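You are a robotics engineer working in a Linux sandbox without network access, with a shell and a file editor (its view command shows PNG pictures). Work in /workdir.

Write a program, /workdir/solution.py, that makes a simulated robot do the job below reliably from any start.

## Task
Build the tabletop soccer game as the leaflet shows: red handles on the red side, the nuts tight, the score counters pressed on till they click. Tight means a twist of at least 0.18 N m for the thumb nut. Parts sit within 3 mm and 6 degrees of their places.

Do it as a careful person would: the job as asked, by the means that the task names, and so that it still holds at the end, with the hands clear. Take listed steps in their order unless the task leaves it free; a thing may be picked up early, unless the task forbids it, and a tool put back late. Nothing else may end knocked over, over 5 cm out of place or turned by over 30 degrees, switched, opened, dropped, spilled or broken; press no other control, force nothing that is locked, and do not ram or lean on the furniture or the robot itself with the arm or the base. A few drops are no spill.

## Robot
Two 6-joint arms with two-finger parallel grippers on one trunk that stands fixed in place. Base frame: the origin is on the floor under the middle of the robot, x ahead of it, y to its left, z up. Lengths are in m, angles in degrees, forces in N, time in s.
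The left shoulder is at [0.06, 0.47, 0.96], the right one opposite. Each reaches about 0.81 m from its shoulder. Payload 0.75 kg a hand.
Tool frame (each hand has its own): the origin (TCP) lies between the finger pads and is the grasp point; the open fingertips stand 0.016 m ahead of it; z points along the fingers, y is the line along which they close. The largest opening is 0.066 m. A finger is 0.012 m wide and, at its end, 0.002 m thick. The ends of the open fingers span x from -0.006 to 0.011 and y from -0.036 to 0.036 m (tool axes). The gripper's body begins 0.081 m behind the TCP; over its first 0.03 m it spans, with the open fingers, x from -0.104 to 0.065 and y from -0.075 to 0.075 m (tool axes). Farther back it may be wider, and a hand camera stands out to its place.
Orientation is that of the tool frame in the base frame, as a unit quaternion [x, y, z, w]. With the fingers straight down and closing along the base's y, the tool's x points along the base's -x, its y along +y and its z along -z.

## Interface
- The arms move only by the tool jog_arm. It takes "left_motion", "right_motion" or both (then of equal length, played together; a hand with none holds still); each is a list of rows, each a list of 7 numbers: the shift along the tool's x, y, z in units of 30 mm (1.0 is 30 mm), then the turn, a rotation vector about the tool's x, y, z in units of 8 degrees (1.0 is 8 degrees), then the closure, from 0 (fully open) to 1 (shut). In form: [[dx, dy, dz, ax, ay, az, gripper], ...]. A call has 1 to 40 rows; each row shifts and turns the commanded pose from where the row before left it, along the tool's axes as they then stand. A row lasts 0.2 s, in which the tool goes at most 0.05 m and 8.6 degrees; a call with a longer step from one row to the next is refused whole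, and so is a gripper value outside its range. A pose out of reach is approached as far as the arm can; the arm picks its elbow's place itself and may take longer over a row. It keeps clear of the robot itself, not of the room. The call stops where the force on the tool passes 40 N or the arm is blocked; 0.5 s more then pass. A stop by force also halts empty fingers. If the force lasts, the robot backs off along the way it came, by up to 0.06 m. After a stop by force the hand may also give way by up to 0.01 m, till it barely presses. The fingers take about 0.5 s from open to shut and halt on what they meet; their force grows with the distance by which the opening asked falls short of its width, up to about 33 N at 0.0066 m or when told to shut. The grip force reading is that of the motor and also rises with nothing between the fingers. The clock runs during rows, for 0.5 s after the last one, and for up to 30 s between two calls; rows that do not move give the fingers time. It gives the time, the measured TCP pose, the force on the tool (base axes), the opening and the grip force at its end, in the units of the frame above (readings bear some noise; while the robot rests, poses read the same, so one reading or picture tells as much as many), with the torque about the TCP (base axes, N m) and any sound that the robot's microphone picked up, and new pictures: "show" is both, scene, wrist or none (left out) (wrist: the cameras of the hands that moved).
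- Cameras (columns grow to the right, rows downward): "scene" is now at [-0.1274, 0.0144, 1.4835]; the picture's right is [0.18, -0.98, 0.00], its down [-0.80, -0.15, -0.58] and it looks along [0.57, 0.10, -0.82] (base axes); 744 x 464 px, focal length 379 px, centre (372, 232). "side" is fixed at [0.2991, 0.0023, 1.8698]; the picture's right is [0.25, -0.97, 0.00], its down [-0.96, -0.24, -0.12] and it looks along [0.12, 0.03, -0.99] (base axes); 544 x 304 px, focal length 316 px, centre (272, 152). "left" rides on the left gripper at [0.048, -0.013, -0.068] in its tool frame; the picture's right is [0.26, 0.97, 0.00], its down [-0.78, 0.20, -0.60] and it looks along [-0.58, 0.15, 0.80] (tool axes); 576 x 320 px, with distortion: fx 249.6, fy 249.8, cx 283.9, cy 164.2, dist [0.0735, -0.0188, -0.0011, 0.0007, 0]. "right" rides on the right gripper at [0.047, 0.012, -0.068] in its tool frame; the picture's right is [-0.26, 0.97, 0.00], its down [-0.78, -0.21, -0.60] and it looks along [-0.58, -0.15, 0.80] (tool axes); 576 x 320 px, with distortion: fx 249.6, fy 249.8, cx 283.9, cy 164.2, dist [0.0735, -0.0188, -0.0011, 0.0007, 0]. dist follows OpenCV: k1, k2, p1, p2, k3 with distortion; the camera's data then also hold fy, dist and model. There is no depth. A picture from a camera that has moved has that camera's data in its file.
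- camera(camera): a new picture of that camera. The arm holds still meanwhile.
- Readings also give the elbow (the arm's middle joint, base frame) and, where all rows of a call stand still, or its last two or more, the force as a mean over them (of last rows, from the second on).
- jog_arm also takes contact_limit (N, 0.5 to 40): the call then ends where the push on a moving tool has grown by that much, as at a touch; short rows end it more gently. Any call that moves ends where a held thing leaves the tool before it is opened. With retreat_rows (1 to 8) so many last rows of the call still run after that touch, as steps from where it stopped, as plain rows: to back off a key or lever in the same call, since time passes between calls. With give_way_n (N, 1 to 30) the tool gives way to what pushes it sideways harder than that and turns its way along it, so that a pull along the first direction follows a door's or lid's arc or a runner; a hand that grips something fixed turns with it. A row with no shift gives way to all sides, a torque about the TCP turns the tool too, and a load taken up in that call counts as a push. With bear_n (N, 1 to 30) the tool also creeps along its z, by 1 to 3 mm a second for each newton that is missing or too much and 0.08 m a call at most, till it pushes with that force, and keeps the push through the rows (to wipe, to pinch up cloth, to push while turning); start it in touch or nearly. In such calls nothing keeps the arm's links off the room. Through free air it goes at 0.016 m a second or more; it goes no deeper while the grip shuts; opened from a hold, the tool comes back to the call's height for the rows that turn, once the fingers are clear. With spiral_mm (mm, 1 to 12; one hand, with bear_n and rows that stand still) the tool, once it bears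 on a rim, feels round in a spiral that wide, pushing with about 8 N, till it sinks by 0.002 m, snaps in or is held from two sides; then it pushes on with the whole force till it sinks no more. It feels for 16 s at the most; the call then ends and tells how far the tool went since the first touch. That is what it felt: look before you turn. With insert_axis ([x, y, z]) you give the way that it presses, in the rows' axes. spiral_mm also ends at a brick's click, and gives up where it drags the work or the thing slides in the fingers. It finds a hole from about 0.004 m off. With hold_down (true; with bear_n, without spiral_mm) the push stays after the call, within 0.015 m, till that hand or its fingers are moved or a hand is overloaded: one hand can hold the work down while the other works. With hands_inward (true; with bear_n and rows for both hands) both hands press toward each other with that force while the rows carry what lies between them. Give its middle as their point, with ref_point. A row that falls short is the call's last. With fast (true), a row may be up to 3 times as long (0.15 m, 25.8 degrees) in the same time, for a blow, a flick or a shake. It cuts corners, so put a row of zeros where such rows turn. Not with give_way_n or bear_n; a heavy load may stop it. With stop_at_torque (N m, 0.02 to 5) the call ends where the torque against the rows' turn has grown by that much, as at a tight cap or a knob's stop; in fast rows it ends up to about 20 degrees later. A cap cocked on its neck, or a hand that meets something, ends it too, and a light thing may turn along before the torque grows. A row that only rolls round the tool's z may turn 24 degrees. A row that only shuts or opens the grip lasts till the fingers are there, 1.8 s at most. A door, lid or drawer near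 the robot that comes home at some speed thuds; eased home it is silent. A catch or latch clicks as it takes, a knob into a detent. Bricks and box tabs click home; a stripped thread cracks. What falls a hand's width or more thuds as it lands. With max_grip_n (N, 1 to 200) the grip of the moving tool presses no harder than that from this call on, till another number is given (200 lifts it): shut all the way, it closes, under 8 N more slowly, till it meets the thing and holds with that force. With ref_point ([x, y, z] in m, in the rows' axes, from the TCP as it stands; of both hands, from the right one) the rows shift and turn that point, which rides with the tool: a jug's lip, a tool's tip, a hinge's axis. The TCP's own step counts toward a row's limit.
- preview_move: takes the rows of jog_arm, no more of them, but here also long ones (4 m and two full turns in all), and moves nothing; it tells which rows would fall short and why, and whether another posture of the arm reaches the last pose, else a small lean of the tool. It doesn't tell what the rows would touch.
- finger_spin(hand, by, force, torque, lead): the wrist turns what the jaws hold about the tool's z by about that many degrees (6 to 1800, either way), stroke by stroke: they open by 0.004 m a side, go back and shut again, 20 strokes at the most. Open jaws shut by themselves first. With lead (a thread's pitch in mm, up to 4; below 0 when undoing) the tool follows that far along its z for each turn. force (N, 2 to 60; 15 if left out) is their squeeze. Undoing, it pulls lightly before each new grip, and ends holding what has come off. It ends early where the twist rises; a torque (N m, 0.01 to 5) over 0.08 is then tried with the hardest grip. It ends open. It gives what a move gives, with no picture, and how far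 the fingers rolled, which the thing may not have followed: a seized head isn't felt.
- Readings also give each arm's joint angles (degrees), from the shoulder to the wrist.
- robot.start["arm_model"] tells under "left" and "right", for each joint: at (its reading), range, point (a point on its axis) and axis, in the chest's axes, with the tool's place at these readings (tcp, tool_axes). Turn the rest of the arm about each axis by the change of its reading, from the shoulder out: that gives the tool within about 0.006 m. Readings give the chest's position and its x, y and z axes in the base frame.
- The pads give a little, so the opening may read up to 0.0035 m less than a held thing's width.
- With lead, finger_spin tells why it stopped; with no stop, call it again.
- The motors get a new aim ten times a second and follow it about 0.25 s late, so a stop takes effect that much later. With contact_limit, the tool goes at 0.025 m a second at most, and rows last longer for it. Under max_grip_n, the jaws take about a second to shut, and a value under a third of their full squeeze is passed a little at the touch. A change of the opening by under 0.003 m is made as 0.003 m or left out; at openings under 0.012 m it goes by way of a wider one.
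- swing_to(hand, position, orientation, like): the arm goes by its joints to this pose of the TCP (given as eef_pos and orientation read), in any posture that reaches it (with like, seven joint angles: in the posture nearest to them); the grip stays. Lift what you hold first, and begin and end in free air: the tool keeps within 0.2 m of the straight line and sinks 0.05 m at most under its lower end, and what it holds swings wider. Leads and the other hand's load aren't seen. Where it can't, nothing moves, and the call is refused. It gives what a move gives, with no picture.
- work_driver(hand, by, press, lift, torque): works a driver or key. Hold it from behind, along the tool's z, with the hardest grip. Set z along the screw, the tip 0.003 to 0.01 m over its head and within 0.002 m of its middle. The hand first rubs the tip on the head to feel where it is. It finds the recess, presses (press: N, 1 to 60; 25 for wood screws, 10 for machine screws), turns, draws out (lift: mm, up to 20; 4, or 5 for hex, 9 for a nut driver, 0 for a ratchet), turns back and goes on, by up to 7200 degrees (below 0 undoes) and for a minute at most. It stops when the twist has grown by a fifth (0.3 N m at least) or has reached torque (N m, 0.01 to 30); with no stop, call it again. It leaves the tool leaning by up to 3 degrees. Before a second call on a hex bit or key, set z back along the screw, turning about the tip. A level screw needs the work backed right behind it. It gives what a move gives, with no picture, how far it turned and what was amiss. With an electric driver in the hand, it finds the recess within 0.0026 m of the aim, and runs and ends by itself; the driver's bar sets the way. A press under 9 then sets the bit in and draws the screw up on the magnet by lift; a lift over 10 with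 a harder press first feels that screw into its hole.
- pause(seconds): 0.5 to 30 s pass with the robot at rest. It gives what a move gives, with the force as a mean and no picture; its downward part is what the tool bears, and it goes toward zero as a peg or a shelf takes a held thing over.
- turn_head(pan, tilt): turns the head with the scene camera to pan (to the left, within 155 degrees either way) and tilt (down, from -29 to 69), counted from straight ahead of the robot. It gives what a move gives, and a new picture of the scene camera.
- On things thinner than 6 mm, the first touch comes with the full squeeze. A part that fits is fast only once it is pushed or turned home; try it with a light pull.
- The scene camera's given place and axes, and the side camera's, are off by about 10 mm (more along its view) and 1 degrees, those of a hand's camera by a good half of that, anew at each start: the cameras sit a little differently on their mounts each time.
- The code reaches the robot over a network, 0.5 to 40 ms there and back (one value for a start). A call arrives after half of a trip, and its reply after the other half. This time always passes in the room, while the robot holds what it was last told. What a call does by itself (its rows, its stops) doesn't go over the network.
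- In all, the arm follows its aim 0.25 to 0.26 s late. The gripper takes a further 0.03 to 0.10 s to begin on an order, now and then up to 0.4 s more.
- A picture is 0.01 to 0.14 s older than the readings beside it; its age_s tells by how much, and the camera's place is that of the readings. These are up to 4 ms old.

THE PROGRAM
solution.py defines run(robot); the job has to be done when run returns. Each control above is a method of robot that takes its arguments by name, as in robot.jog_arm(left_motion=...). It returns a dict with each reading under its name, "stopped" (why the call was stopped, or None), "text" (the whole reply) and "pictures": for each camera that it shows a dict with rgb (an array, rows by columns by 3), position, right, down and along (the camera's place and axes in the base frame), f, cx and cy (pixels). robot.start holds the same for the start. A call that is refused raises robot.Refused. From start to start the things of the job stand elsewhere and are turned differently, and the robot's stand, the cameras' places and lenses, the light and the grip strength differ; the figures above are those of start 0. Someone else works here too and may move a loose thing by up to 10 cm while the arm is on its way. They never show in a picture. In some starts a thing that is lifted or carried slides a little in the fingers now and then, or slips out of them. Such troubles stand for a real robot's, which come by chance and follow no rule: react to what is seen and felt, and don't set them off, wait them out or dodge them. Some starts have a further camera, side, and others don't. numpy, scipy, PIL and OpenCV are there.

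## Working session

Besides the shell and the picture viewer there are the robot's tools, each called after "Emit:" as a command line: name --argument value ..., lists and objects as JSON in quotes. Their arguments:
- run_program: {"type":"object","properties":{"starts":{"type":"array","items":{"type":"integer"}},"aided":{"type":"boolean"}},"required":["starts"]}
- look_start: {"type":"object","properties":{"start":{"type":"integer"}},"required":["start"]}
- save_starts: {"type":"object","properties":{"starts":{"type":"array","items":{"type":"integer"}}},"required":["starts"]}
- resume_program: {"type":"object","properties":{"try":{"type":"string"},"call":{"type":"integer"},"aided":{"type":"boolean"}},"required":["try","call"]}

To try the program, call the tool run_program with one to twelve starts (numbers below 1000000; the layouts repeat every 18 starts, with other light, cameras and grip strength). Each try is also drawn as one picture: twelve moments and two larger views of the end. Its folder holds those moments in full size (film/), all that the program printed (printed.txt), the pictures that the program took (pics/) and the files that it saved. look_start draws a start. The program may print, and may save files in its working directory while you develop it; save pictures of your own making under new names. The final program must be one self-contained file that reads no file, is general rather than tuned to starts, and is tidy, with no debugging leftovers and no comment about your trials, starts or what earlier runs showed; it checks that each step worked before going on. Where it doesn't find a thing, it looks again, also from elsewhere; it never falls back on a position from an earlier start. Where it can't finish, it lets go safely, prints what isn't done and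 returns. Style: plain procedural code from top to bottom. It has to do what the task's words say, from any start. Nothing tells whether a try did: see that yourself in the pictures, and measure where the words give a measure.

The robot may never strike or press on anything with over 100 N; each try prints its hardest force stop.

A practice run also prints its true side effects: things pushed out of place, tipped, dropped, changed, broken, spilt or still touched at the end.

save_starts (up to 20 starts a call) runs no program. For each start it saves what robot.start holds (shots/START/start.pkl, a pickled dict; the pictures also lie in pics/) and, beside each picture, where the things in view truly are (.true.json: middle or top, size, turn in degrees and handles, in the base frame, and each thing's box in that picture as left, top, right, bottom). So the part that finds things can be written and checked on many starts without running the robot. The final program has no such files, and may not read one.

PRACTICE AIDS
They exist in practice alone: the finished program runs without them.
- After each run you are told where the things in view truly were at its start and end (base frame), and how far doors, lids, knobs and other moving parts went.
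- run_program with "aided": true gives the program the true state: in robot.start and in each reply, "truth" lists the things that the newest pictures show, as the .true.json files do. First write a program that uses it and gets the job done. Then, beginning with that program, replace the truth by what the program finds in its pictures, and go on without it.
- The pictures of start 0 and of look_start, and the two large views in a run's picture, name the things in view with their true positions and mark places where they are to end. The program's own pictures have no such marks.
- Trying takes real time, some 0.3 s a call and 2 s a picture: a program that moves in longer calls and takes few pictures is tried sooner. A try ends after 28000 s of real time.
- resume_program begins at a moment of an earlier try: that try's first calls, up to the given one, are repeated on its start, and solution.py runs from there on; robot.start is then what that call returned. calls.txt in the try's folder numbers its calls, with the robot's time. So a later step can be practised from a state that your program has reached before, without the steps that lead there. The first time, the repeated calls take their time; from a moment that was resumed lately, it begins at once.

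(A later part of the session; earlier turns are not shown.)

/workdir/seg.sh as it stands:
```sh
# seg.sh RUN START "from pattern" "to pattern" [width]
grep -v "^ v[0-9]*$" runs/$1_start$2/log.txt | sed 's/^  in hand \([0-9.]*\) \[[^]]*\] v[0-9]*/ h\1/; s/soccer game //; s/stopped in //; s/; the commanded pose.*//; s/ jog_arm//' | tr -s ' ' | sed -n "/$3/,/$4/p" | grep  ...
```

```bash
cd /workdir && cat vv.py t_v.py; ls runs/043_start63 | grep -E "view_.*(box|red_counter)" | tail -45 | tr '\n' ' '; sh seg.sh 043 67 "checkpoint blue_counter" "checkpoint red_counter" 150 | grep -v "settle\|^ TRUE.*rod" | head -120
```

```text
from dev import *
list_things()
fs=[f for a in sys.argv[2:] for f in sorted(glob.glob('runs/%s*/view_%s*.pkl'%(sys.argv[1],a if not a.isdigit() else '%03d'%int(a))))]
ims=[]
for f in fs:
    v,items,st=load(f)
    its=[(THINGS[n]['model'],T) for n,T in items]
    im=draw(v,its,2,gamma=.75,blockers=its+[(THINGS[n]['model'],t['T']) for n,t in st.items() if t['fitted'] and t['T'] is not None and n not in dict(items)]); im=fitto(im,int(os.environ.get('W',640)),1000)
    cv2.putText(im,os.path.basename(f)[5:-4],(5,18),0,.6,(0,255,0),2); ims.append(im)
grid(ims,'v/v.png',min(len(ims),int(os.environ.get('C',2))))
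from dev import *
list_things(); ims=[]
for f in sys.argv[1:]:
    f=glob.glob('runs/%s/view_%s*'%tuple(f.split(':')))[0]
    v,items,st=load(f)
    its=[(THINGS[n]['model'],T) for n,T in items]+[(THINGS[n]['model'],t['T']) for n,t in st.items() if n.startswith('rail') and t['T'] is not None]
    ims.append(fitto(draw(v,its,3,gamma=.7,blockers=its),900,600)); print(f,[(n,show(T)) for n,T in items][:1],show(v['tool']))
grid(ims,'v/v.png',2)
view_230_box.pkl view_250_look_box.pkl view_253_box.pkl view_255_box.pkl view_257_box.pkl view_259_box.pkl view_261_look_red_counter.pkl view_262_hover_red_counter.pkl view_263_hand_red_counter.pkl view_264_look_red_counter.pkl view_265_look_box.pkl view_266_hover_red_counter.pkl view_267_hand_red_counter.pkl view_268_look_red_counter.pkl view_269_look_box.pkl view_270_hover_red_counter.pkl view_271_hand_red_counter.pkl view_272_look_red_counter.pkl view_273_look_box.pkl view_274_hover_red_counter.pkl view_275_hand_red_counter.pkl view_276_box.pkl view_277_hand_red_counter.pkl view_278_box.pkl view_279_hand_red_counter.pkl view_280_box.pkl view_281_hand_red_counter.pkl view_282_look_red_counter.pkl view_283_hover_red_counter.pkl view_284_look_red_counter.pkl view_285_hover_red_counter.pkl view_286_look_red_counter.pkl view_287_hover_red_counter.pkl view_288_look_red_counter.pkl view_289_hover_red_counter.pkl view_290_look_red_counter.pkl view_291_hover_red_counter.pkl view_292_look_red_counter.pkl view_293_hover_red_counter.pkl view_294_look_red_counter.pkl view_295_hover_red_counter.pkl view_296_look_red_counter.pkl view_297_hover_red_counter.pkl view_298_look_red_counter.pkl view_299_hover_red_counter.pkl == checkpoint blue_counter call 2338 clock 3487.5 cpu 394
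look red counter 1.24 (371.5 -155.0 756.9 yaw -13.9 tilt 99.9)
seating red counter: across 393.0 above -80.3
plan red counter right 10.6 0.1 8 10 w60 (408.0 -165.5 755.7 yaw 169.3 tilt 90.0) False
 hover 1.18 [ 0.1 0. 0.5 -1.3 -1. -0.4]
 feel -0.0/3 0.2/3 -0.0/2 0.9/2 0.4/3 -0.6/2 -0.3/2 -0.2/2 drift [-0.8 -2. ]
 lower [ 0. -1.7 -0. ]
 down [ 0. -1.7 -0. -0.3 0. -0.1] [-1.4, -1.5, 1.9]
 shut 0.0597 [-2.7, -4.7, 4.6]
 feel -0.5/2 -0.9/2 0.8/6 2.7/11 drift [-0.2 -0.7]
 lower [-0.1 0.6 1.1]
 set down
 TRUE 2378 red score counter [ 0.4 -0.16 0.76] 155.0 90 moved 36
look red counter 1.34 (408.0 -164.3 755.5 yaw 176.8 tilt 89.4)
 seen box 1.29 (439.7 75.4 740.8 yaw -100.7 tilt 0.1) [ 0. -1. 1.]
seating red counter: across 402.4 above -79.3
plan red counter right 6.8 0.0 39 50 w60 (509.2 7.3 820.0 yaw 169.3 tilt 0.0) False
 hover 1.21 [ 0.3 -1. -0.5 -0.3 -0.6 0. ]
 feel 0.1/4 0.2/4 -0.6/3 0.2/2 -0.1/3 -0.5/2 -0.0/4 0.2/3 drift [ 0.5 -1. ]
 lower [ 1. -1.1 0.5]
 down [ 1. -1.1 0.5 0.1 -0.2 -0.8] [-1.9, -1.5, 3.3]
 shut 0.0597 [-2.8, -4.6, 3.7]
 feel 0.5/2 0.2/3 2.2/4 4.1/5 drift [ 0.3 -0.3]
 lower [ 0.2 -0.5 1.1]
 set down
 TRUE 2417 red score counter [0.51 0.01 0.83] 169.0 0 moved 218
look red counter 1.15 (510.7 5.6 819.2 yaw 168.3 tilt 0.6)
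 seen box 1.42 (440.3 75.1 739.2 yaw -100.6 tilt 0.3) [ 0. -1. -1.]
look box 1.42 (440.3 75.1 739.2 yaw -100.6 tilt 0.3)
seating red counter: across 225.4 above 5.4
plan red counter left 1.6 0.3 31 30 w16 (466.7 216.6 814.0 yaw 79.4 tilt 0.0) True
 hover 1.18 [ 0.1 0.8 -1.3 3.2 -1.2 0.4]
 down [ 1.3 0.8 -1.8 -0.1 -0.1 0.2] [7.9, -6.0, 0.6]
red counter: the fingers haven't closed on it
look red counter 1.07 (512.3 5.3 817.8 yaw 169.2 tilt 0.8)
 seen box 1.58 (441.5 74.3 739.1 yaw -100.0 tilt 0.3) [ 1. -1. -1.]
seating red counter: across 225.8 above 4.2
plan red counter left 3.3 0.3 29 30 w16 (466.4 216.1 814.0 yaw 80.0 tilt 0.0) True
 hover 1.22 [-0.5 -0.9 -0.5 -0.6 -0.1 -0.5]
 down [ 0.9 -1.8 9.5 -0.4 -0.5 -0.3] [-10.9, 8.2, -0.4]
red counter: the fingers don't get down beside it
look red counter 1.05 (511.5 4.8 818.5 yaw -10.8 tilt 0.6)
 seen box 1.57 (440.7 74.2 738.6 yaw -100.0 tilt 0.3) [-1. -0. -1.]
 seen board 1.74 (534.5 -252.2 735.5 yaw -90.5 tilt 0.6) [ 1. -2. -5.]
seating red counter: across 226.1 above 5.2
plan red counter left 3.5 0.3 30 30 w16 (465.7 216.0 814.0 yaw 80.0 tilt 0.0) True
 hover 1.2 [ 0.9 1. -1.9 1.4 -0. -0.4]
 down [-0.8 1.4 -4.9 0.4 0.2 0. ] [0.5, -0.5, -0.9]
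red counter: the fingers haven't closed on it
look red counter 1.11 (512.5 5.4 819.3 yaw -11.1 tilt 0.9)
 seen box 1.64 (441.7 74.3 739.4 yaw -100.0 tilt 0.4) [ 1. -0. -1.]
seating red counter: across 225.4 above 5.1
plan red counter right 4.2 0.3 31 30 w16 (371.3 141.5 820.0 yaw 170.0 tilt 0.0) False
 hover 1.15 [-0.7 0.3 -0.8 0.5 -0.3 -0.4]
 down [ 0.6 -1.2 -4.5 -0.2 -0.1 -0.2] [6.2, 4.4, 0.2]
 TRUE 2514 blue score counter [ 0.42 -0.07 0.83] 81.0 0 moved 4
red counter: the fingers haven't closed on it
look red counter 1.23 (513.3 5.6 818.7 yaw 168.7 tilt 0.8)
 seen box 1.44 (441.9 73.4 739.6 yaw -100.1 tilt 0.2) [ 0. -1. -0.]
look box 1.44 (441.9 73.4 739.6 yaw -100.1 tilt 0.2)
seating red counter: across 224.6 above 4.9
plan red counter left 3.9 0.3 31 30 w16 (467.2 215.2 814.0 yaw 79.9 tilt 0.0) True
 hover 1.28 [-0.7 -1.6 -1. 1.1 -0.1 0.2]
 down [ 0.6 1.1 -2.2 0.1 -0.1 0.1] [-9.1, 6.4, 0.2]
 shut 0.0148 [-9.1, 5.9, -0.3]
 h1.13 box 1.24 [ 0.2 -0.5 -0.2 -0. -0. 0. ]
 goal 1.82 [-0.5 0.1 0.7 0.1 -0. -0. ]
 h1.1 box 1.33 [-0.4 0.4 0.6 0.2 -0.2 0.4]
 goal 1.6 [ 1. -0.1 -0.5 -0.1 -0. -0.1]
 feel 2.1/3 1.3/2 0.1/2 1.7/5 3.3/7 drift [ 0.7 -0.2]
 h1.08 box 0.84 [-0. 0.1 0. -0. -0. 0. ]
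red counter: the box isn't where it was
 feel 0.2/2 -0.3/3 0.5/2 1.7/5 3.7/8 drift [ 1. -0.9]
 lower [ 1.4 -1.4 0.1]
 set down
 TRUE 2578 red score counter [0.37 0.14 0.83] -10.0 0 moved 192
 seen red counter 1.17 (372.7 138.3 818.4 yaw 169.5 tilt 0.8) [ 2. -2. -2.]
look red counter 1.17 (372.7 138.3 818.4 yaw 169.5 tilt 0.8)
 seen box 1.28 (442.7 74.0 740.0 yaw -99.7 tilt 0.1) [ 1. 1. -0.]
seating red counter: across 126.2 above 4.3
plan red counter left 0.0 0.0 1 0 w16 (467.0 215.9 814.0 yaw 80.3 tilt 0.0) True
 hover 1.21 [-1.6 0.6 -1.4 1.2 2.7 0.3]
 down [ 0.5 -1.3 0.6 0.1 -0.1 -0. ] [1.0, -0.1, -0.3]
 shut 0.0148 [0.1, -0.1, 0.1]
 h1.05 box 1.3 [-0.9 -1.5 0.2 0. -0.1 -0.1]
 goal 1.58 [ 0.3 -0. -0. 0. 0.1 -0.1]
 h1.06 box 1.14 [-0. 0.4 0.2 -0. -0. -0.1]
 goal 1.71 [ 0. -0.6 -0. 0. 0. 0.2]
 feel 1.9/2 0.5/2 1.6/6 3.0/7 drift [0.5 0. ]
 h1.08 box 1.29 [ 0.6 0.1 -0.5 0. 0. 0.2]
 goal 1.52 [-0.2 -0.1 0.2 0. -0. -0.2]
 try [3.4 0.7] landed [ 3. -0.5 0. ] bias [-0. 0.2 -0.3] [ 0.3 0.2 -0.4]
 feel -0.3/2 -0.4/1 drift [ 1.3 -0.9]
 h1.08 box 1.27 [ 0. -0.5 0.2 -0. -0. 0.1]
 goal 1.54 [ 0.1 0. 0.2 0. -0. -0.2]
 try [0. 0.] landed [-0. 0.6 -4.2] bias [-0. 0.2 -0.3] [-0.1 0.3 0.2]
 press 2 [-0.8, 0.3, 3.2] [-0.2 0.4 -1.8]
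 press 4 [-2.8, 1.9, 6.5] [ 0.2 0.1 -1.9]
 press 6 [-5.1, 2.8, 8.0] [ 0.4 0.2 -2.2]
 press 8 [-6.0, 3.9, 11.5] [ 0.5 0.1 -2.3]
 press 10 [-7.2, 3.6, 14.6] [ 0.6 0. -2.5]
 press 12 [-6.0, 5.4, 14.6] [ 0.7 -0.1 -2.6]
 [2632] ['heard: snap']
 press 14 [-8.4, 6.6, 20.1] [ 0.6 0.2 -3.7]
 TRUE 2634 red score counter [0.47 0.21 0.83] -100.0 0 moved 122
look red counter 1.2 (467.6 214.0 814.2 yaw 79.3 tilt 0.9)
 seen box 1.51 (442.1 72.4 740.2 yaw -99.8 tilt 0.1) [-0. -0. 0.]
seating red counter: across 1.5 above -0.6
== checkpoint red_counter call 2639 clock 3994.4 cpu 455
```

```bash
cd /workdir && W=760 python vv.py 043_start63 276 278 280 281
```

```text
(no output)
```

View /workdir/v/v.png

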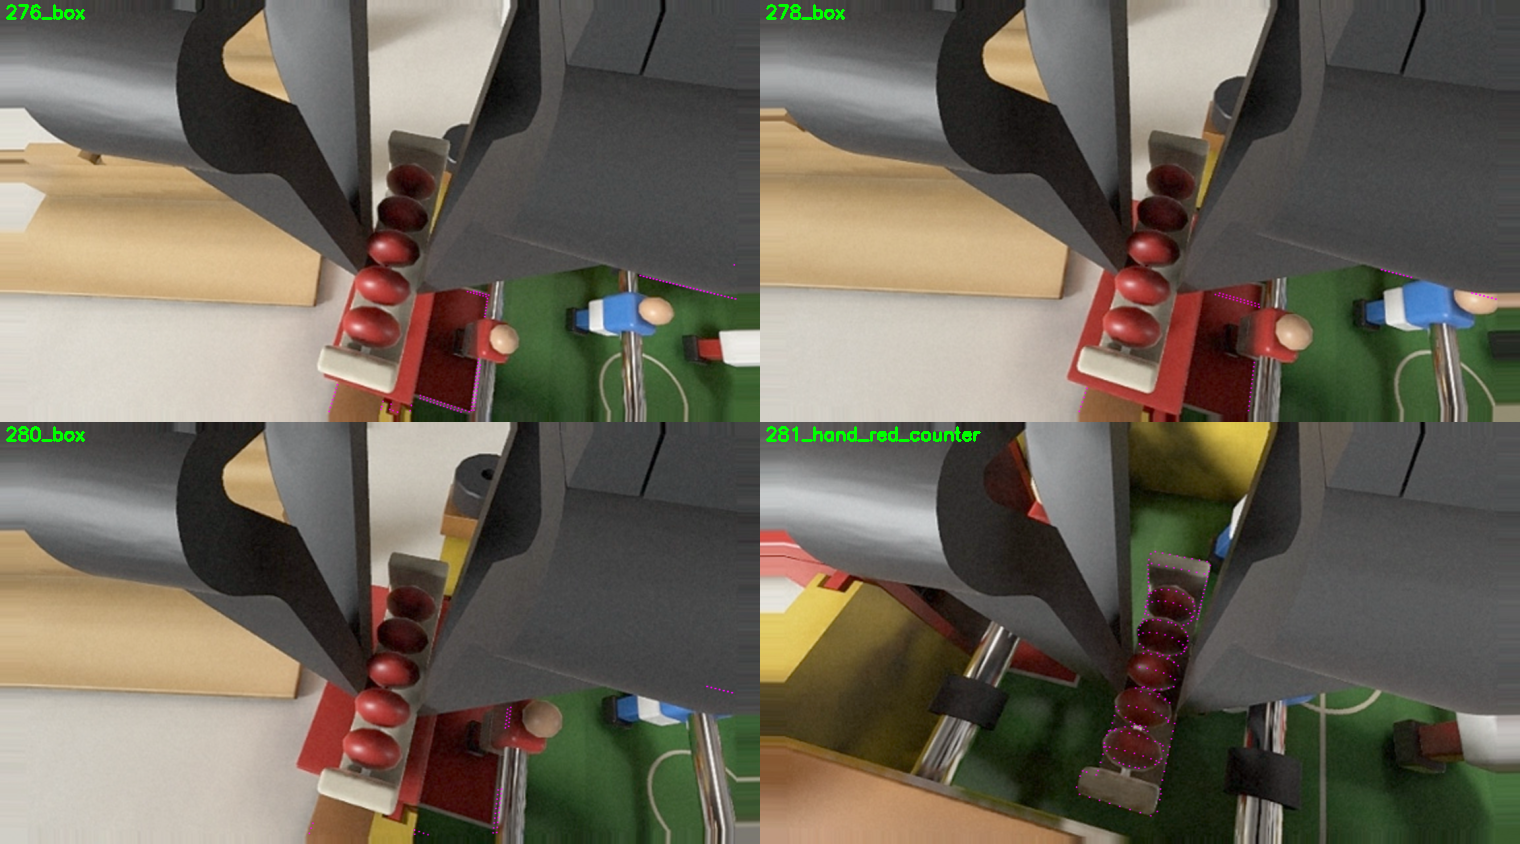

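```bash
cd /workdir && for s in 60 61 67 55 56 59; do echo "=== $s"; grep -v "^ v[0-9]*$" runs/043_start$s/log.txt | grep -v settle | tr -s ' ' | grep -B7 -A5 -E "^nut .: " | cut -c1-150; done | head -190
```

```text
=== 60
 set down
 TRUE 1099 thumb nut [0.34 0.02 0.75] -74.0 0 moved 115
look nut 1 1.73 (340.5 22.3 740.6 yaw 59.6 tilt 2.9)
 seen box 1.52 (371.3 211.0 740.2 yaw -90.6 tilt 0.1) [2. 1. 0.]
seating nut 1: across 126.7 above -79.5
plan nut 1 left 0.5 0.0 8 10 w27 (291.7 336.9 820.0 yaw -90.6 tilt 0.0) True
 hover 1.24 [ 0.2 -0.6 -0.4 1. 0.9 -0.1]
nut 1: it isn't where it was
 seen nut 1 1.52 (340.7 22.2 739.5 yaw 59.5 tilt 2.3) [ 0. -0. -1.]
look nut 1 1.52 (340.7 22.2 739.5 yaw 59.5 tilt 2.3)
 seen box 1.2 (371.0 210.0 738.8 yaw -90.3 tilt 0.2) [-0. -1. -1.]
seating nut 1: across 127.0 above -79.7
plan nut 1 left 1.4 0.1 15 15 w27 (290.7 335.5 820.0 yaw -165.3 tilt 0.0) True
--
 TRUE 1154 thumb nut [0.45 0.26 0.83] 158.0 0 moved 240
 seen nut 1 1.55 (449.1 262.9 820.3 yaw 142.7 tilt 3.4) [-0. 1. -0.]
look nut 1 1.55 (449.1 262.9 820.3 yaw 142.7 tilt 3.4)
 seen box 1.17 (368.7 209.9 739.4 yaw -90.2 tilt 0.1) [ 1. 1. -1.]
seating nut 1: across 72.6 above 1.0
plan nut 1 left 0.0 0.0 3 0 w27 (288.0 335.1 820.0 yaw -165.2 tilt 0.0) True
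 hover 1.26 [ 1.1 -0.9 -0.5 0.6 -1.3 -0.1]
nut 1: it isn't where it was
 seen nut 1 1.62 (449.6 262.0 820.3 yaw -111.9 tilt 3.2) [ 0. -1. 0.]
look nut 1 1.62 (449.6 262.0 820.3 yaw -111.9 tilt 3.2)
 seen box 1.12 (368.4 209.4 739.8 yaw -90.4 tilt 0.1) [-0. -0. -0.]
seating nut 1: across 72.7 above 0.6
plan nut 1 left 0.0 0.0 3 0 w27 (288.2 334.9 820.0 yaw -165.4 tilt 0.0) True
--
 way round nut 3 1.39 1.33 True
look nut 3 1.51 (455.4 154.1 821.0 yaw 127.3 tilt 5.7)
 seen box 1.1 (374.9 210.6 740.0 yaw -91.8 tilt 0.1) [ 1. 0. -0.]
look box 1.1 (374.9 210.6 740.0 yaw -91.8 tilt 0.1)
seating nut 3: across 72.4 above 0.9
plan nut 3 left 0.0 0.0 6 0 w27 (451.9 83.1 820.0 yaw -166.8 tilt 0.0) True
 hover 1.21 [-0.3 -0.1 -1.1 6.1 3.5 -0. ]
nut 3: it isn't where it was
 seen nut 3 1.6 (455.1 154.5 820.7 yaw 112.9 tilt 2.3) [-0. -1. -0.]
look nut 3 1.6 (455.1 154.5 820.7 yaw 112.9 tilt 2.3)
 seen board 1.7 (487.0 -147.5 736.8 yaw -90.2 tilt 0.6) [-4. 1. -3.]
 seen box 1.15 (374.6 210.4 739.8 yaw -91.8 tilt 0.1) [-0. -0. -0.]
look box 1.15 (374.6 210.4 739.8 yaw -91.8 tilt 0.1)
=== 61
seating rail 2: across 1.8 above 2.7
== checkpoint rail_2 call 640 clock 1250.5 cpu 250
look nut 4 1.88 (510.7 -171.1 745.0 yaw 7.6 tilt 1.8)
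seating nut 4: across 219.6 above -75.1
plan nut 4 right 0.1 0.0 2 0 w27 (274.0 56.8 820.0 yaw 112.1 tilt 0.0) True
 TRUE 650 thumb nut [ 0.42 -0.19 0.76] -22.0 0 moved 90
 hover 0.11 [ 0.3 -0.9 -0.6 3.7 -4.3 -0.2]
nut 4: it isn't where it was
look nut 4 0.08 (510.7 -171.1 745.0 yaw 7.6 tilt 1.8)
 seen nut 4 1.58 (422.8 -198.2 743.4 yaw 7.7 tilt 4.0) [-88. -27. -2.]
look nut 4 1.58 (422.8 -198.2 743.4 yaw 7.7 tilt 4.0)
 seen box 1.2 (371.1 169.5 739.6 yaw -98.2 tilt 0.1) [-0. 0. -0.]
 seen nut 4 1.81 (423.6 -197.7 746.9 yaw -82.2 tilt 0.5) [ 1. -0. 4.]
=== 67
look box 1.44 (449.2 79.4 739.2 yaw -99.0 tilt 0.3)
seating rail 1: across 1.1 above 0.6
== checkpoint rail_1 call 643 clock 1272.9 cpu 249
look nut 1 1.78 (431.9 -185.2 750.2 yaw -129.2 tilt 3.1)
seating nut 1: across 149.6 above -68.4
plan nut 1 right 0.0 0.0 3 0 w27 (349.7 -31.4 820.0 yaw 111.0 tilt 0.0) True
 hover 1.22 [ 0. 0.4 -0.3 0.7 -2.4 0. ]
nut 1: it isn't where it was
 seen nut 1 1.59 (432.1 -184.7 749.3 yaw -129.2 tilt 2.5) [ 0. 0. -1.]
look nut 1 1.59 (432.1 -184.7 749.3 yaw -129.2 tilt 2.5)
 seen box 1.45 (449.3 79.3 739.5 yaw -99.1 tilt 0.3) [-0. -0. -1.]
look box 1.45 (449.3 79.3 739.5 yaw -99.1 tilt 0.3)
seating nut 1: across 148.8 above -69.7
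=== 55
 seen nut 1 1.69 (633.4 -191.9 743.0 yaw -172.5 tilt 2.4) [ 1. -1. -3.]
look nut 1 1.69 (633.4 -191.9 743.0 yaw -172.5 tilt 2.4)
 way round nut 4 1.98 1.96 True
seating nut 1: across 187.3 above -77.1
plan nut 1 right 2.0 0.2 13 15 w27 (301.2 -115.1 820.0 yaw 120.4 tilt 0.0) True
 way round nut 1 1.47 1.63 False
 hover 1.63 [ 0.7 0.6 16.4 165.3 68.3 -1.5]
nut 1: it isn't where it was
 seen nut 1 1.79 (634.5 -191.5 761.0 yaw 172.6 tilt 179.3) [1. 0. 3.]
look nut 1 1.79 (634.5 -191.5 761.0 yaw 172.6 tilt 179.3)
 seen box 1.61 (380.9 9.9 740.3 yaw -89.7 tilt 0.2) [-0. -0. 0.]
look box 1.61 (380.9 9.9 740.3 yaw -89.7 tilt 0.2)
seating nut 1: across 187.9 above -88.9
=== 56
seating nut 1: across 0.8 above 1.7
== checkpoint nut_1 call 1679 clock 2582.7 cpu 327
look nut 4 1.98 (634.7 -124.9 750.4 yaw 82.1 tilt 2.3)
seating nut 4: across 437.7 above -69.2
plan nut 4 right 3.8 0.5 28 30 w27 (315.1 49.2 820.0 yaw 178.3 tilt 0.0) False
 hover 1.85 [ 0.5 0.6 -0.2 0.7 -1.2 -0. ]
 down [ 2.1 0.5 5.9 0.1 -0.2 0.2] [-9.5, -5.6, 0.9]
nut 4: the fingers don't get down beside it
look nut 4 1.93 (635.5 -124.8 750.3 yaw -142.9 tilt 2.0)
 seen box 1.58 (409.3 77.5 740.4 yaw -106.6 tilt 0.1) [ 1. -0. 0.]
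look box 1.58 (409.3 77.5 740.4 yaw -106.6 tilt 0.1)
seating nut 4: across 437.1 above -70.3
plan nut 4 right 4.0 0.5 38 40 w27 (316.2 48.9 820.0 yaw -76.6 tilt 0.0) False
=== 59
 TRUE 1405 soccer game box [0.36 0.15 0.78] -92.0 0 moved 5
 stroke 80 borne 0.02 0 2 3 -1 -4 0 1 -1 1 -2 1 -1 2 0 -3 4 1 3 0 0 0 -2 | 0.0257 [ 1. 0.6 -0.1 0.2 0.1 0.3]
 nut left 0 1.45 (441.8 25.2 824.9 yaw 71.4 tilt 0.4)
 stroke 80 borne 0.03 1 3 3 1 1 -3 -2 -1 -4 0 -1 0 -2 1 -2 -1 -2 -2 0 1 6 -2 | 0.0257 [ 0.7 -0.5 -1.2 0.3 -0.1 0.2]
 nut left 0 1.49 (442.4 25.4 824.0 yaw 71.4 tilt 0.6)
 [1470 jog_arm] ['stopped in row 1 (left hand): the held thing left the tool; the commanded pose is now the measured one']
['left_eef_pos: [0.439, 0.0181, 0.8584]', 'left_ft_force: [5.8, -8.5, 1.3]']
nut 4: the arm was stopped: stopped in row 1 (left hand): the held thing left the tool; the commanded pose is now the measured one
look nut 4 1.8 (442.3 25.6 824.2 yaw 71.5 tilt 1.5)
 seen box 1.45 (362.8 151.5 739.6 yaw -90.7 tilt 0.2) [ 0. -1. -0.]
seating nut 4: across 0.6 above 5.1
 nut left 0 1.56 (442.0 25.3 824.1 yaw 71.5 tilt 1.3)
 stroke 80 borne 0.00 2 0 -1 1 -3 2 0 -2 -2 -4 2 -4 3 1 1 -2 2 1 -5 -2 -1 3 | 0.0252 [-0.1 0.1 -0.4 0.1 -0. 0.6]
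```

```bash
cd /workdir; ls; wc -l src/*.py probe2.py
```

```text
cache
cal14.pkl
dev.py
e1.py
e2.py
e3.py
ed.py
geo.py
lg.sh
m_0.py
m_box.py
m_x.py
main.py
mem.log
mk.sh
mkcache.py
old
pics
probe2.py
runs
seg.sh
shapefit.py
shots
solution.py
src
st_box.py
st_enter.py
st_feel.py
start0
sum.sh
t.py
t_box.py
t_ck.py
t_f49.py
t_fake.py
t_g37.py
t_j.py
t_lay.py
t_nut.py
t_nuts.py
t_nutstart.py
t_plan.py
t_r15.py
t_railset.py
t_railview.py
t_survey.py
t_trim.py
t_twin.py
t_v.py
t_w60.py
truth.py
util.py
v
vv.py
zoom.py
   140 src/a_geometry.py
   253 src/b_arms.py
   261 src/c_vision.py
   215 src/d_parts.py
   259 src/e_seeing.py
   261 src/f_moving.py
   186 src/h_planning.py
   199 src/i_handling.py
   152 src/ii_box.py
   270 src/j_fitting.py
   155 src/k_job.py
    44 probe2.py
  2395 total
```

```bash
cd /workdir; cat src/a_geometry.py src/b_arms.py
```

```text
import cv2
import numpy as np
from scipy.optimize import least_squares
from scipy.spatial import ConvexHull
from scipy.spatial.transform import Rotation

MM = 0.001
DEG = np.pi / 180
UP = np.array([0.0, 0.0, 1.0])


# ---------------------------------------------------------------- poses (4 x 4 matrices, also in stacks)

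def pose(p=(0, 0, 0), R=np.eye(3)):
    p, R = np.asarray(p, float), np.asarray(R, float)
    T = np.zeros(np.broadcast_shapes(p.shape[:-1], R.shape[:-2]) + (4, 4))
    T[..., :3, :3], T[..., :3, 3], T[..., 3, 3] = R, p, 1
    return T


def rotation(vector):
    vector = np.asarray(vector, float)
    return Rotation.from_rotvec(vector.reshape(-1, 3)).as_matrix().reshape(vector.shape[:-1] + (3, 3))


def turn(axis, degrees):
    """A pose that turns about 'x', 'y', 'z' or a unit vector."""
    axis = np.eye(3)["xyz".index(axis)] if isinstance(axis, str) else np.asarray(axis)
    return pose(R=rotation(np.asarray(degrees)[..., None] * DEG * axis))


def shift(x=0.0, y=0.0, z=0.0):
    return pose(np.stack(np.broadcast_arrays(x, y, z), -1))


def inverse(T):
    R = np.swapaxes(T[..., :3, :3], -1, -2)
    return pose(-(R @ T[..., :3, 3:])[..., 0], R)


def apply(T, points):
    """Points (n x 3) under a pose, or under each pose of a stack."""
    points = np.asarray(points, float)
    if points.ndim == 1:
        return T[..., :3, :3] @ points + T[..., :3, 3]
    return points @ np.swapaxes(T[..., :3, :3], -1, -2) + T[..., None, :3, 3]


def turn_of(T):
    """The rotation vector of a pose, in degrees."""
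    return Rotation.from_matrix(T[:3, :3]).as_rotvec() / DEG


def nudged(T, x):
    """T shifted by x[:3] (mm) and turned about its own origin by x[3:] (degrees), both in the outer axes."""
    x = np.asarray(x, float)
    return pose(T[..., :3, 3] + x[..., :3] * MM, rotation(x[..., 3:] * DEG) @ T[..., :3, :3])


def nudge_between(A, B):
    """The x for which nudged(A, x) is B."""
    return np.r_[(B[:3, 3] - A[:3, 3]) / MM, turn_of(B @ inverse(A))]


def yaw_of(T):
    return np.arctan2(T[..., 1, 0], T[..., 0, 0]) / DEG


def wrapped(degrees):
    return (degrees + 180) % 360 - 180


def length(v):
    return np.linalg.norm(v, axis=-1)


def ramp(x, zero_at, one_at):
    return np.clip((x - zero_at) / (one_at - zero_at), 0, 1)


# ---------------------------------------------------------------- solids made of coloured convex pieces (mm)

def block(x0, x1, y0, y1, z0, z1):
    return np.array([[x, y, z] for x in (x0, x1) for y in (y0, y1) for z in (z0, z1)], float)


def prism(outline, axis, start, end):
    return np.array([np.insert(np.array(p, float), axis, t) for p in outline for t in (start, end)])


def lathe(profile, axis=2, at=(0, 0, 0), sides=16):
    """A turned piece; the profile lists (place along the axis, radius)."""
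    angles = np.arange(sides) * 2 * np.pi / sides
    return np.array([np.insert([r * np.cos(a), r * np.sin(a)], axis, h) for h, r in profile for a in angles]) + at


def solid(pieces, step=2.0, rounding=0.0):
    """Face planes, corners and points along the edges of a list of (colour, corners). The edges of thick pieces are rounded."""
    planes, first, corners, marks = [], [], [], []
    for colour, points in pieces:
        points = np.asarray(points, float) * MM
        radius = rounding * MM * (colour != "other" and np.ptp(points, axis=0).min() > 2 * MM)
        hull = ConvexHull(points)
        faces, face = np.unique(np.round(hull.equations, 6) + 0.0, axis=0, return_inverse=True)
        face = face.ravel()
        first.append(len(planes))
        planes += list(faces)
        corners.append(points[hull.vertices])
        for s, neighbours in enumerate(hull.neighbors):
            for j, t in enumerate(neighbours):
                n1, n2 = faces[face[s], :3], faces[face[t], :3]
                a, b = points[np.delete(hull.simplices[s], j)]
                span = length(b - a)
                if t > s and n1 @ n2 < 0.9999 and span > 0.5 * MM:
                    count = max(1, round(span / MM / step))
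                    along = (np.arange(count)[:, None] + 0.5) / count
                    marks.append(np.c_[a + (b - a) * along, np.tile(np.r_[(b - a) / span, n1, n2, radius], (count, 1))])
    marks = np.vstack(marks)
    return dict(planes=np.array(planes, np.float32), first=np.array(first), corners=corners,
                colours=np.array([COLOURS.index(c) for c, _ in pieces] + [-1]),
                p=marks[:, :3], tangent=marks[:, 3:6], n1=marks[:, 6:9], n2=marks[:, 9:12], radius=marks[:, 12:])


def cast(model, C, rays):
    """Depth, colour and face normal met by camera rays; C is the solid's pose in the camera."""
    planes = model["planes"]
    slope = planes[:, :3] @ (rays @ C[:3, :3]).T.astype(np.float32)
    slope[np.abs(slope) < 1e-9] = 1e-9
    t = -(planes[:, :3] @ inverse(C)[:3, 3] + planes[:, 3]).astype(np.float32)[:, None] / slope
    entries = np.where(slope < 0, t, -np.inf)
    near = np.maximum.reduceat(entries, model["first"])
    far = np.minimum.reduceat(np.where(slope > 0, t, np.inf), model["first"])
    near = np.where((near <= far) & (near > 0), near, np.inf)
    piece, depth = near.argmin(0), near.min(0)
    owner = np.searchsorted(model["first"], np.arange(len(planes)), "right") - 1
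    face = np.where(owner[:, None] == piece, entries, -np.inf).argmax(0)
    return depth, model["colours"][np.where(np.isfinite(depth), piece, -1)], planes[face, :3]


COLOURS = ["red", "blue", "yellow", "green", "brown", "tan", "cream", "black", "other"]


# ---------------------------------------------------------------- the arms

TABLE = 0.74
HANDS = ("left", "right")
SIDE = {"left": 1, "right": -1}
OPEN = 0.066
UPPER_ARM, FOREARM, WRIST_TO_TCP = np.hypot(0.06, 0.3), 0.3, 0.2
ELBOW_BEND = np.arctan2(0.06, 0.3) / DEG

STATE = {}  # the robot, its last reply and what is known about the table
ARMS = {}   # for each hand: the commanded pose, the grip, what it holds, and its calibration


def shoulder(hand):
    return np.array([0.06, 0.47 * SIDE[hand], 0.96])


def arm_pose(hand, q):
    """The tool's pose at the six moving joints' angles."""
    q = np.asarray(q, float)
    T = pose(shoulder(hand)) @ turn("z", q[..., 0]) @ turn("y", q[..., 1]) @ shift(0.06, 0, 0.3) @ turn("y", q[..., 2])
    return T @ shift(z=FOREARM) @ turn("z", q[..., 3]) @ turn("y", q[..., 4]) @ turn("z", q[..., 5]) @ shift(z=WRIST_TO_TCP)


def arm_joints(hand, T):
    """The joint angles for a pose of the tool; beyond reach, those of the stretched arm."""
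    wrist = T[..., :3, 3] - WRIST_TO_TCP * T[..., :3, 2] - shoulder(hand)
    d = np.clip(length(wrist), 0.1, UPPER_ARM + FOREARM - 1e-6)
    swing = np.arctan2(wrist[..., 1], wrist[..., 0]) / DEG
    slope = np.arccos(wrist[..., 2] / length(wrist))
    upper = (slope - np.arccos((UPPER_ARM ** 2 + d * d - FOREARM ** 2) / (2 * UPPER_ARM * d))) / DEG - ELBOW_BEND
    fore = (slope + np.arccos((FOREARM ** 2 + d * d - UPPER_ARM ** 2) / (2 * FOREARM * d))) / DEG
    M = inverse(turn("z", swing) @ turn("y", fore)) @ T
    return np.stack([swing, upper, fore - upper, np.arctan2(M[..., 1, 2], M[..., 0, 2]) / DEG,
                     np.arccos(M[..., 2, 2].clip(-1, 1)) / DEG, np.arctan2(M[..., 2, 1], -M[..., 2, 0]) / DEG], -1)


def strain(hand, T):
    """0 for a comfortable posture, more near the arm's limits, infinite beyond them."""
    q = joints_for(hand, T)
    margins = np.stack([(69.2 - q[..., 1]) / 19, (q[..., 2] - 24) / 30, (165 - q[..., 2]) / 15, (115 - np.abs(q[..., 3])) / 40,
                        (q[..., 4] - 14) / 16, (120 - q[..., 4]) / 12, (166 - np.abs(q[..., 5])) / 25], -1)
    return np.where(margins.min(-1) > 0, np.square(1 - margins.clip(0, 1)).sum(-1), np.inf)


def call(control, **arguments):
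    """Works one of the robot's controls, and keeps its reply and what was heard. Mishaps raise RuntimeError."""
    try:
        STATE["reply"] = getattr(STATE["robot"], control)(**arguments)
    except STATE["robot"].Refused as refusal:
        raise RuntimeError("%s was refused: %s" % (control, refusal))
    STATE["heard"] += "".join(line for line in STATE["reply"]["text"].splitlines() if line.startswith("heard"))
    return STATE["reply"]


def read_pose(hand):
    reply = STATE["reply"]
    return pose(reply[hand + "_eef_pos"], Rotation.from_quat(reply[hand + "_orientation"]).as_matrix())


def read_joints(hand):
    return arm_joints(hand, read_pose(hand))


def opening(hand):
    return STATE["reply"][hand + "_opening"]


def tool_pose(hand):
    """Where the tool truly is: the readings with the joints' calibrated offsets."""
    return arm_pose(hand, read_joints(hand) + ARMS[hand]["offsets"])


def joints_for(hand, T):
    """The readings at which the tool truly is at T."""
    return arm_joints(hand, T) - ARMS[hand]["offsets"]


def lags(hand, q):
    """Reading minus command of each joint (friction and weight) while its angle grows, and while it shrinks."""
    out = length(apply(arm_pose(hand, q), [0, 0, -0.1])[:2] - shoulder(hand)[:2])
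    usual = [[-0.16, 0.2, -0.2, -0.3, -0.15, -0.2], [0.24, 0.2 + 4.4 * out, 0.95, 0.22, 0.4, 0.25]]
    return usual + ARMS[hand]["trim"]


def commands_for(hand, path, rest):
    """Commands that lead each joint through its friction along the path; at rest they lie amid the dead band."""
    arm, commands = ARMS[hand], []
    for q in path:
        moving = np.abs(q - arm["planned"]) > 0.04
        arm["way"] = np.where(moving, np.sign(q - arm["planned"]), arm["way"])
        arm["planned"] = np.where(moving, q, arm["planned"])
        growing, shrinking = lags(hand, q)
        middle = arm["planned"] - (growing + shrinking) / 2
        commands.append(middle + arm["way"] * (shrinking - growing) / 2)
    if rest:
        commands += [commands[-1]] * 3 + [middle]
    return arm_pose(hand, commands)


def rows_between(A, B, count, closure):
    D = inverse(A) @ B
    steps = [np.eye(4)] + [pose(D[:3, 3] * k / count, rotation(turn_of(D) * DEG * k / count)) for k in range(1, count + 1)]
    steps = [inverse(a) @ b for a, b in zip(steps, steps[1:])]
    return [[*(S[:3, 3] / 0.03), *(turn_of(S) / 8), closure] for S in steps]


def lose_aim(hand):
    """After a control has moved the hand by itself, the command is only known to lie near the reading."""
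    q = read_joints(hand)
    ARMS[hand].update(aim=arm_pose(hand, q - lags(hand, q).mean(0)), planned=q, way=np.zeros(6))


def command(aims, **options):
    """Plays commanded poses, equally many for each hand given."""
    rows = {hand: [] for hand in aims}
    for step in zip(*aims.values()):
        moves = [inverse(ARMS[hand]["aim"]) @ T for hand, T in zip(aims, step)]
        only_roll = all(length(D[:3, 3]) + length(D[:2, 2]) < 1e-9 for D in moves)
        count = int(max(max(length(D[:3, 3]) / 0.045, length(turn_of(D)) / (16 if only_roll else 8)) for D in moves)) + 1
        for hand, T in zip(aims, step):
            rows[hand] += rows_between(ARMS[hand]["aim"], T, count, ARMS[hand]["closure"])
            ARMS[hand]["aim"] = T
    for first in range(0, len(rows[hand]), 40):
        reply = call("jog_arm", **{hand + "_motion": rows[hand][first:first + 40] for hand in aims}, **options)
        if reply["stopped"] or "short by" in reply["text"]:
            print([l[:60] for l in reply["text"].splitlines() if "short" in l or l.startswith((hand + "_ft", hand + "_eef"))])  # DEV
            for hand in aims:
                lose_aim(hand)
            raise RuntimeError("the arm was stopped: %s" % (reply["stopped"] or "a row fell short"))


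def follow(paths, rest=True, free=True, **options):
    """Leads the hands along paths of joint readings. Free moves teach how far the joints lag, unless the arm is stretched."""
    before = {hand: read_joints(hand) for hand in paths}
    for hand in paths:
        if rest:
            ARMS[hand]["planned"] = before[hand]
    command({hand: commands_for(hand, path, rest) for hand, path in paths.items()}, **options)
    for hand, path in paths.items():
        arm = ARMS[hand]
        if free:
            miss = (read_joints(hand) - arm["planned"]) * (np.abs(arm["planned"] - before[hand]) > 0.04)
            miss *= ramp(arm["planned"][2] + arm["offsets"][2], 24, 36) / max(np.abs(miss).max() / 0.7, 1)
            arm["trim"] = (arm["trim"] + miss * np.where(arm["way"] == [[1], [-1]], 0.7, 0.2)).clip(-2.5, 2.5)
        if rest:
            arm["way"] = np.zeros(6)


def eased(count):
    """Shares of a way that begin and end slowly."""
    u = np.arange(1, count + 1) / count
    return (u + u * u * (3 - 2 * u)) / 2


def line(A, B, step=12 * MM):
    """Poses along the straight way from A to B."""
    x = nudge_between(A, B)
    return nudged(A, eased(int(max(length(x[:3]) * MM / step, length(x[3:]) / 4)) + 1)[:, None] * x)


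def raised(T, height):
    return shift(z=height) @ T


def glide(hand, T, step=12 * MM, free=True):
    follow({hand: joints_for(hand, line(tool_pose(hand), T, step))}, free=free)


def settle(hand, T, within=0.7):
    """Brings the tool to T in free air, to within so many mm if it can."""
    regain_aim(hand)
    for _ in range(4):
        glide(hand, T)
        miss = nudge_between(tool_pose(hand), T)
        if length(miss[:3]) < within and length(miss[3:]) < 0.4 * within:
            break
    print("    settle", _, "%.1f %.2f" % (length(miss[:3]), length(miss[3:])))  # DEV


def feel(hand, z, give=2.5, step=1.5, first=0):
    """Lowers the tool to the height z in short steps, until it is held back by about `give` mm (2 to 3 N each). Gives the mm left.
    The lag and the push that it has while it sinks freely are only the joints' friction."""
    start, free_lag, free_push = tool_pose(hand), 4.5, 4
    ARMS[hand]["planned"] = read_joints(hand)
    trace = []  # DEV
    way = (start[2, 3] - z) / MM
    for down in np.arange(min(max(first, step), way), way + 6, step):
        follow({hand: [joints_for(hand, raised(start, -down * MM))]}, rest=False, free=False)
        lag, push = (tool_pose(hand) - start)[2, 3] / MM + down, STATE["reply"][hand + "_ft_force"][2]
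        trace.append("%.1f/%.0f" % (lag, push))  # DEV
        free_lag, free_push = np.clip(lag, 0, free_lag), np.clip(push, 1.5, free_push)
        if down - lag > way - 1 or lag - free_lag + min((push - free_push) / 2, give + 1) > give + 2:
            break
    print("    feel", *trace[-8:], "drift", nudge_between(start, tool_pose(hand))[:2].round(1))  # DEV
    return (tool_pose(hand)[2, 3] - z) / MM


def relax(hand):
    """Takes the push off the tool where it stands."""
    ARMS[hand].update(planned=read_joints(hand), way=np.zeros(6))
    follow({hand: [read_joints(hand)]}, rest=False, free=False)


def set_opening(hand, width, force=200):
    ARMS[hand]["closure"] = float(np.clip(1 - width / OPEN, 0, 1))
    command({hand: [ARMS[hand]["aim"]] * 4}, max_grip_n=force)


def regain_aim(hand):
    """Tells the arm to be where it is, so that its command is known again: a stop loses it, and long reaches make it drift."""
    for _ in range(3):
        kept = ARMS[hand]["aim"]
        lose_aim(hand)
        T = ARMS[hand]["aim"]
        try:
            reply = call("swing_to", hand=hand, position=list(T[:3, 3]), orientation=list(Rotation.from_matrix(T[:3, :3]).as_quat()),
                         like=list(STATE["reply"][hand + "_joint angles"]))
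        except RuntimeError as trouble:  # DEV
            print("   regain", trouble)  # DEV
            ARMS[hand]["aim"] = kept  # DEV
            return  # DEV
        except RuntimeError:
            ARMS[hand]["aim"] = kept
            return
        if not reply["stopped"]:
            return


def sweep(hand, A, B, fineness=1):
    """Joint angles along the way by the joints from tool pose A to B."""
    a, b = arm_joints(hand, A), arm_joints(hand, B)
    way = length(np.diff(arm_pose(hand, np.linspace(a, b, 9))[:, :3, 3], axis=0)).sum()
    return a + eased(int(fineness * max(way / 0.03, np.abs(b - a).max() / 6)) + 1)[:, None] * (b - a)


def pointing(heading, tilt, roll=0.0):
    """The tool's turn with the fingers leaning by `tilt` toward `heading`, then rolled about their own axis."""
    return turn("z", heading) @ turn("y", 180 - np.asarray(tilt)) @ turn("z", roll)


def wake(robot):
    STATE.clear()
    STATE.update(robot=robot, reply=robot.start, heard="", front=0.4, letdowns=[])
    for hand in HANDS:
        lens = view_of(robot.start["pictures"][hand])
        mount = inverse(read_pose(hand)) @ lens["T"]
        ARMS[hand] = {"offsets": np.zeros(6), "trim": np.zeros((2, 6)), "given mount": mount, "mount": mount,
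                      "lens": dict(K=lens["K"], hidden=lens["hidden"]), "closure": 0.0, "holds": None}
        lose_aim(hand)
        regain_aim(hand)
```

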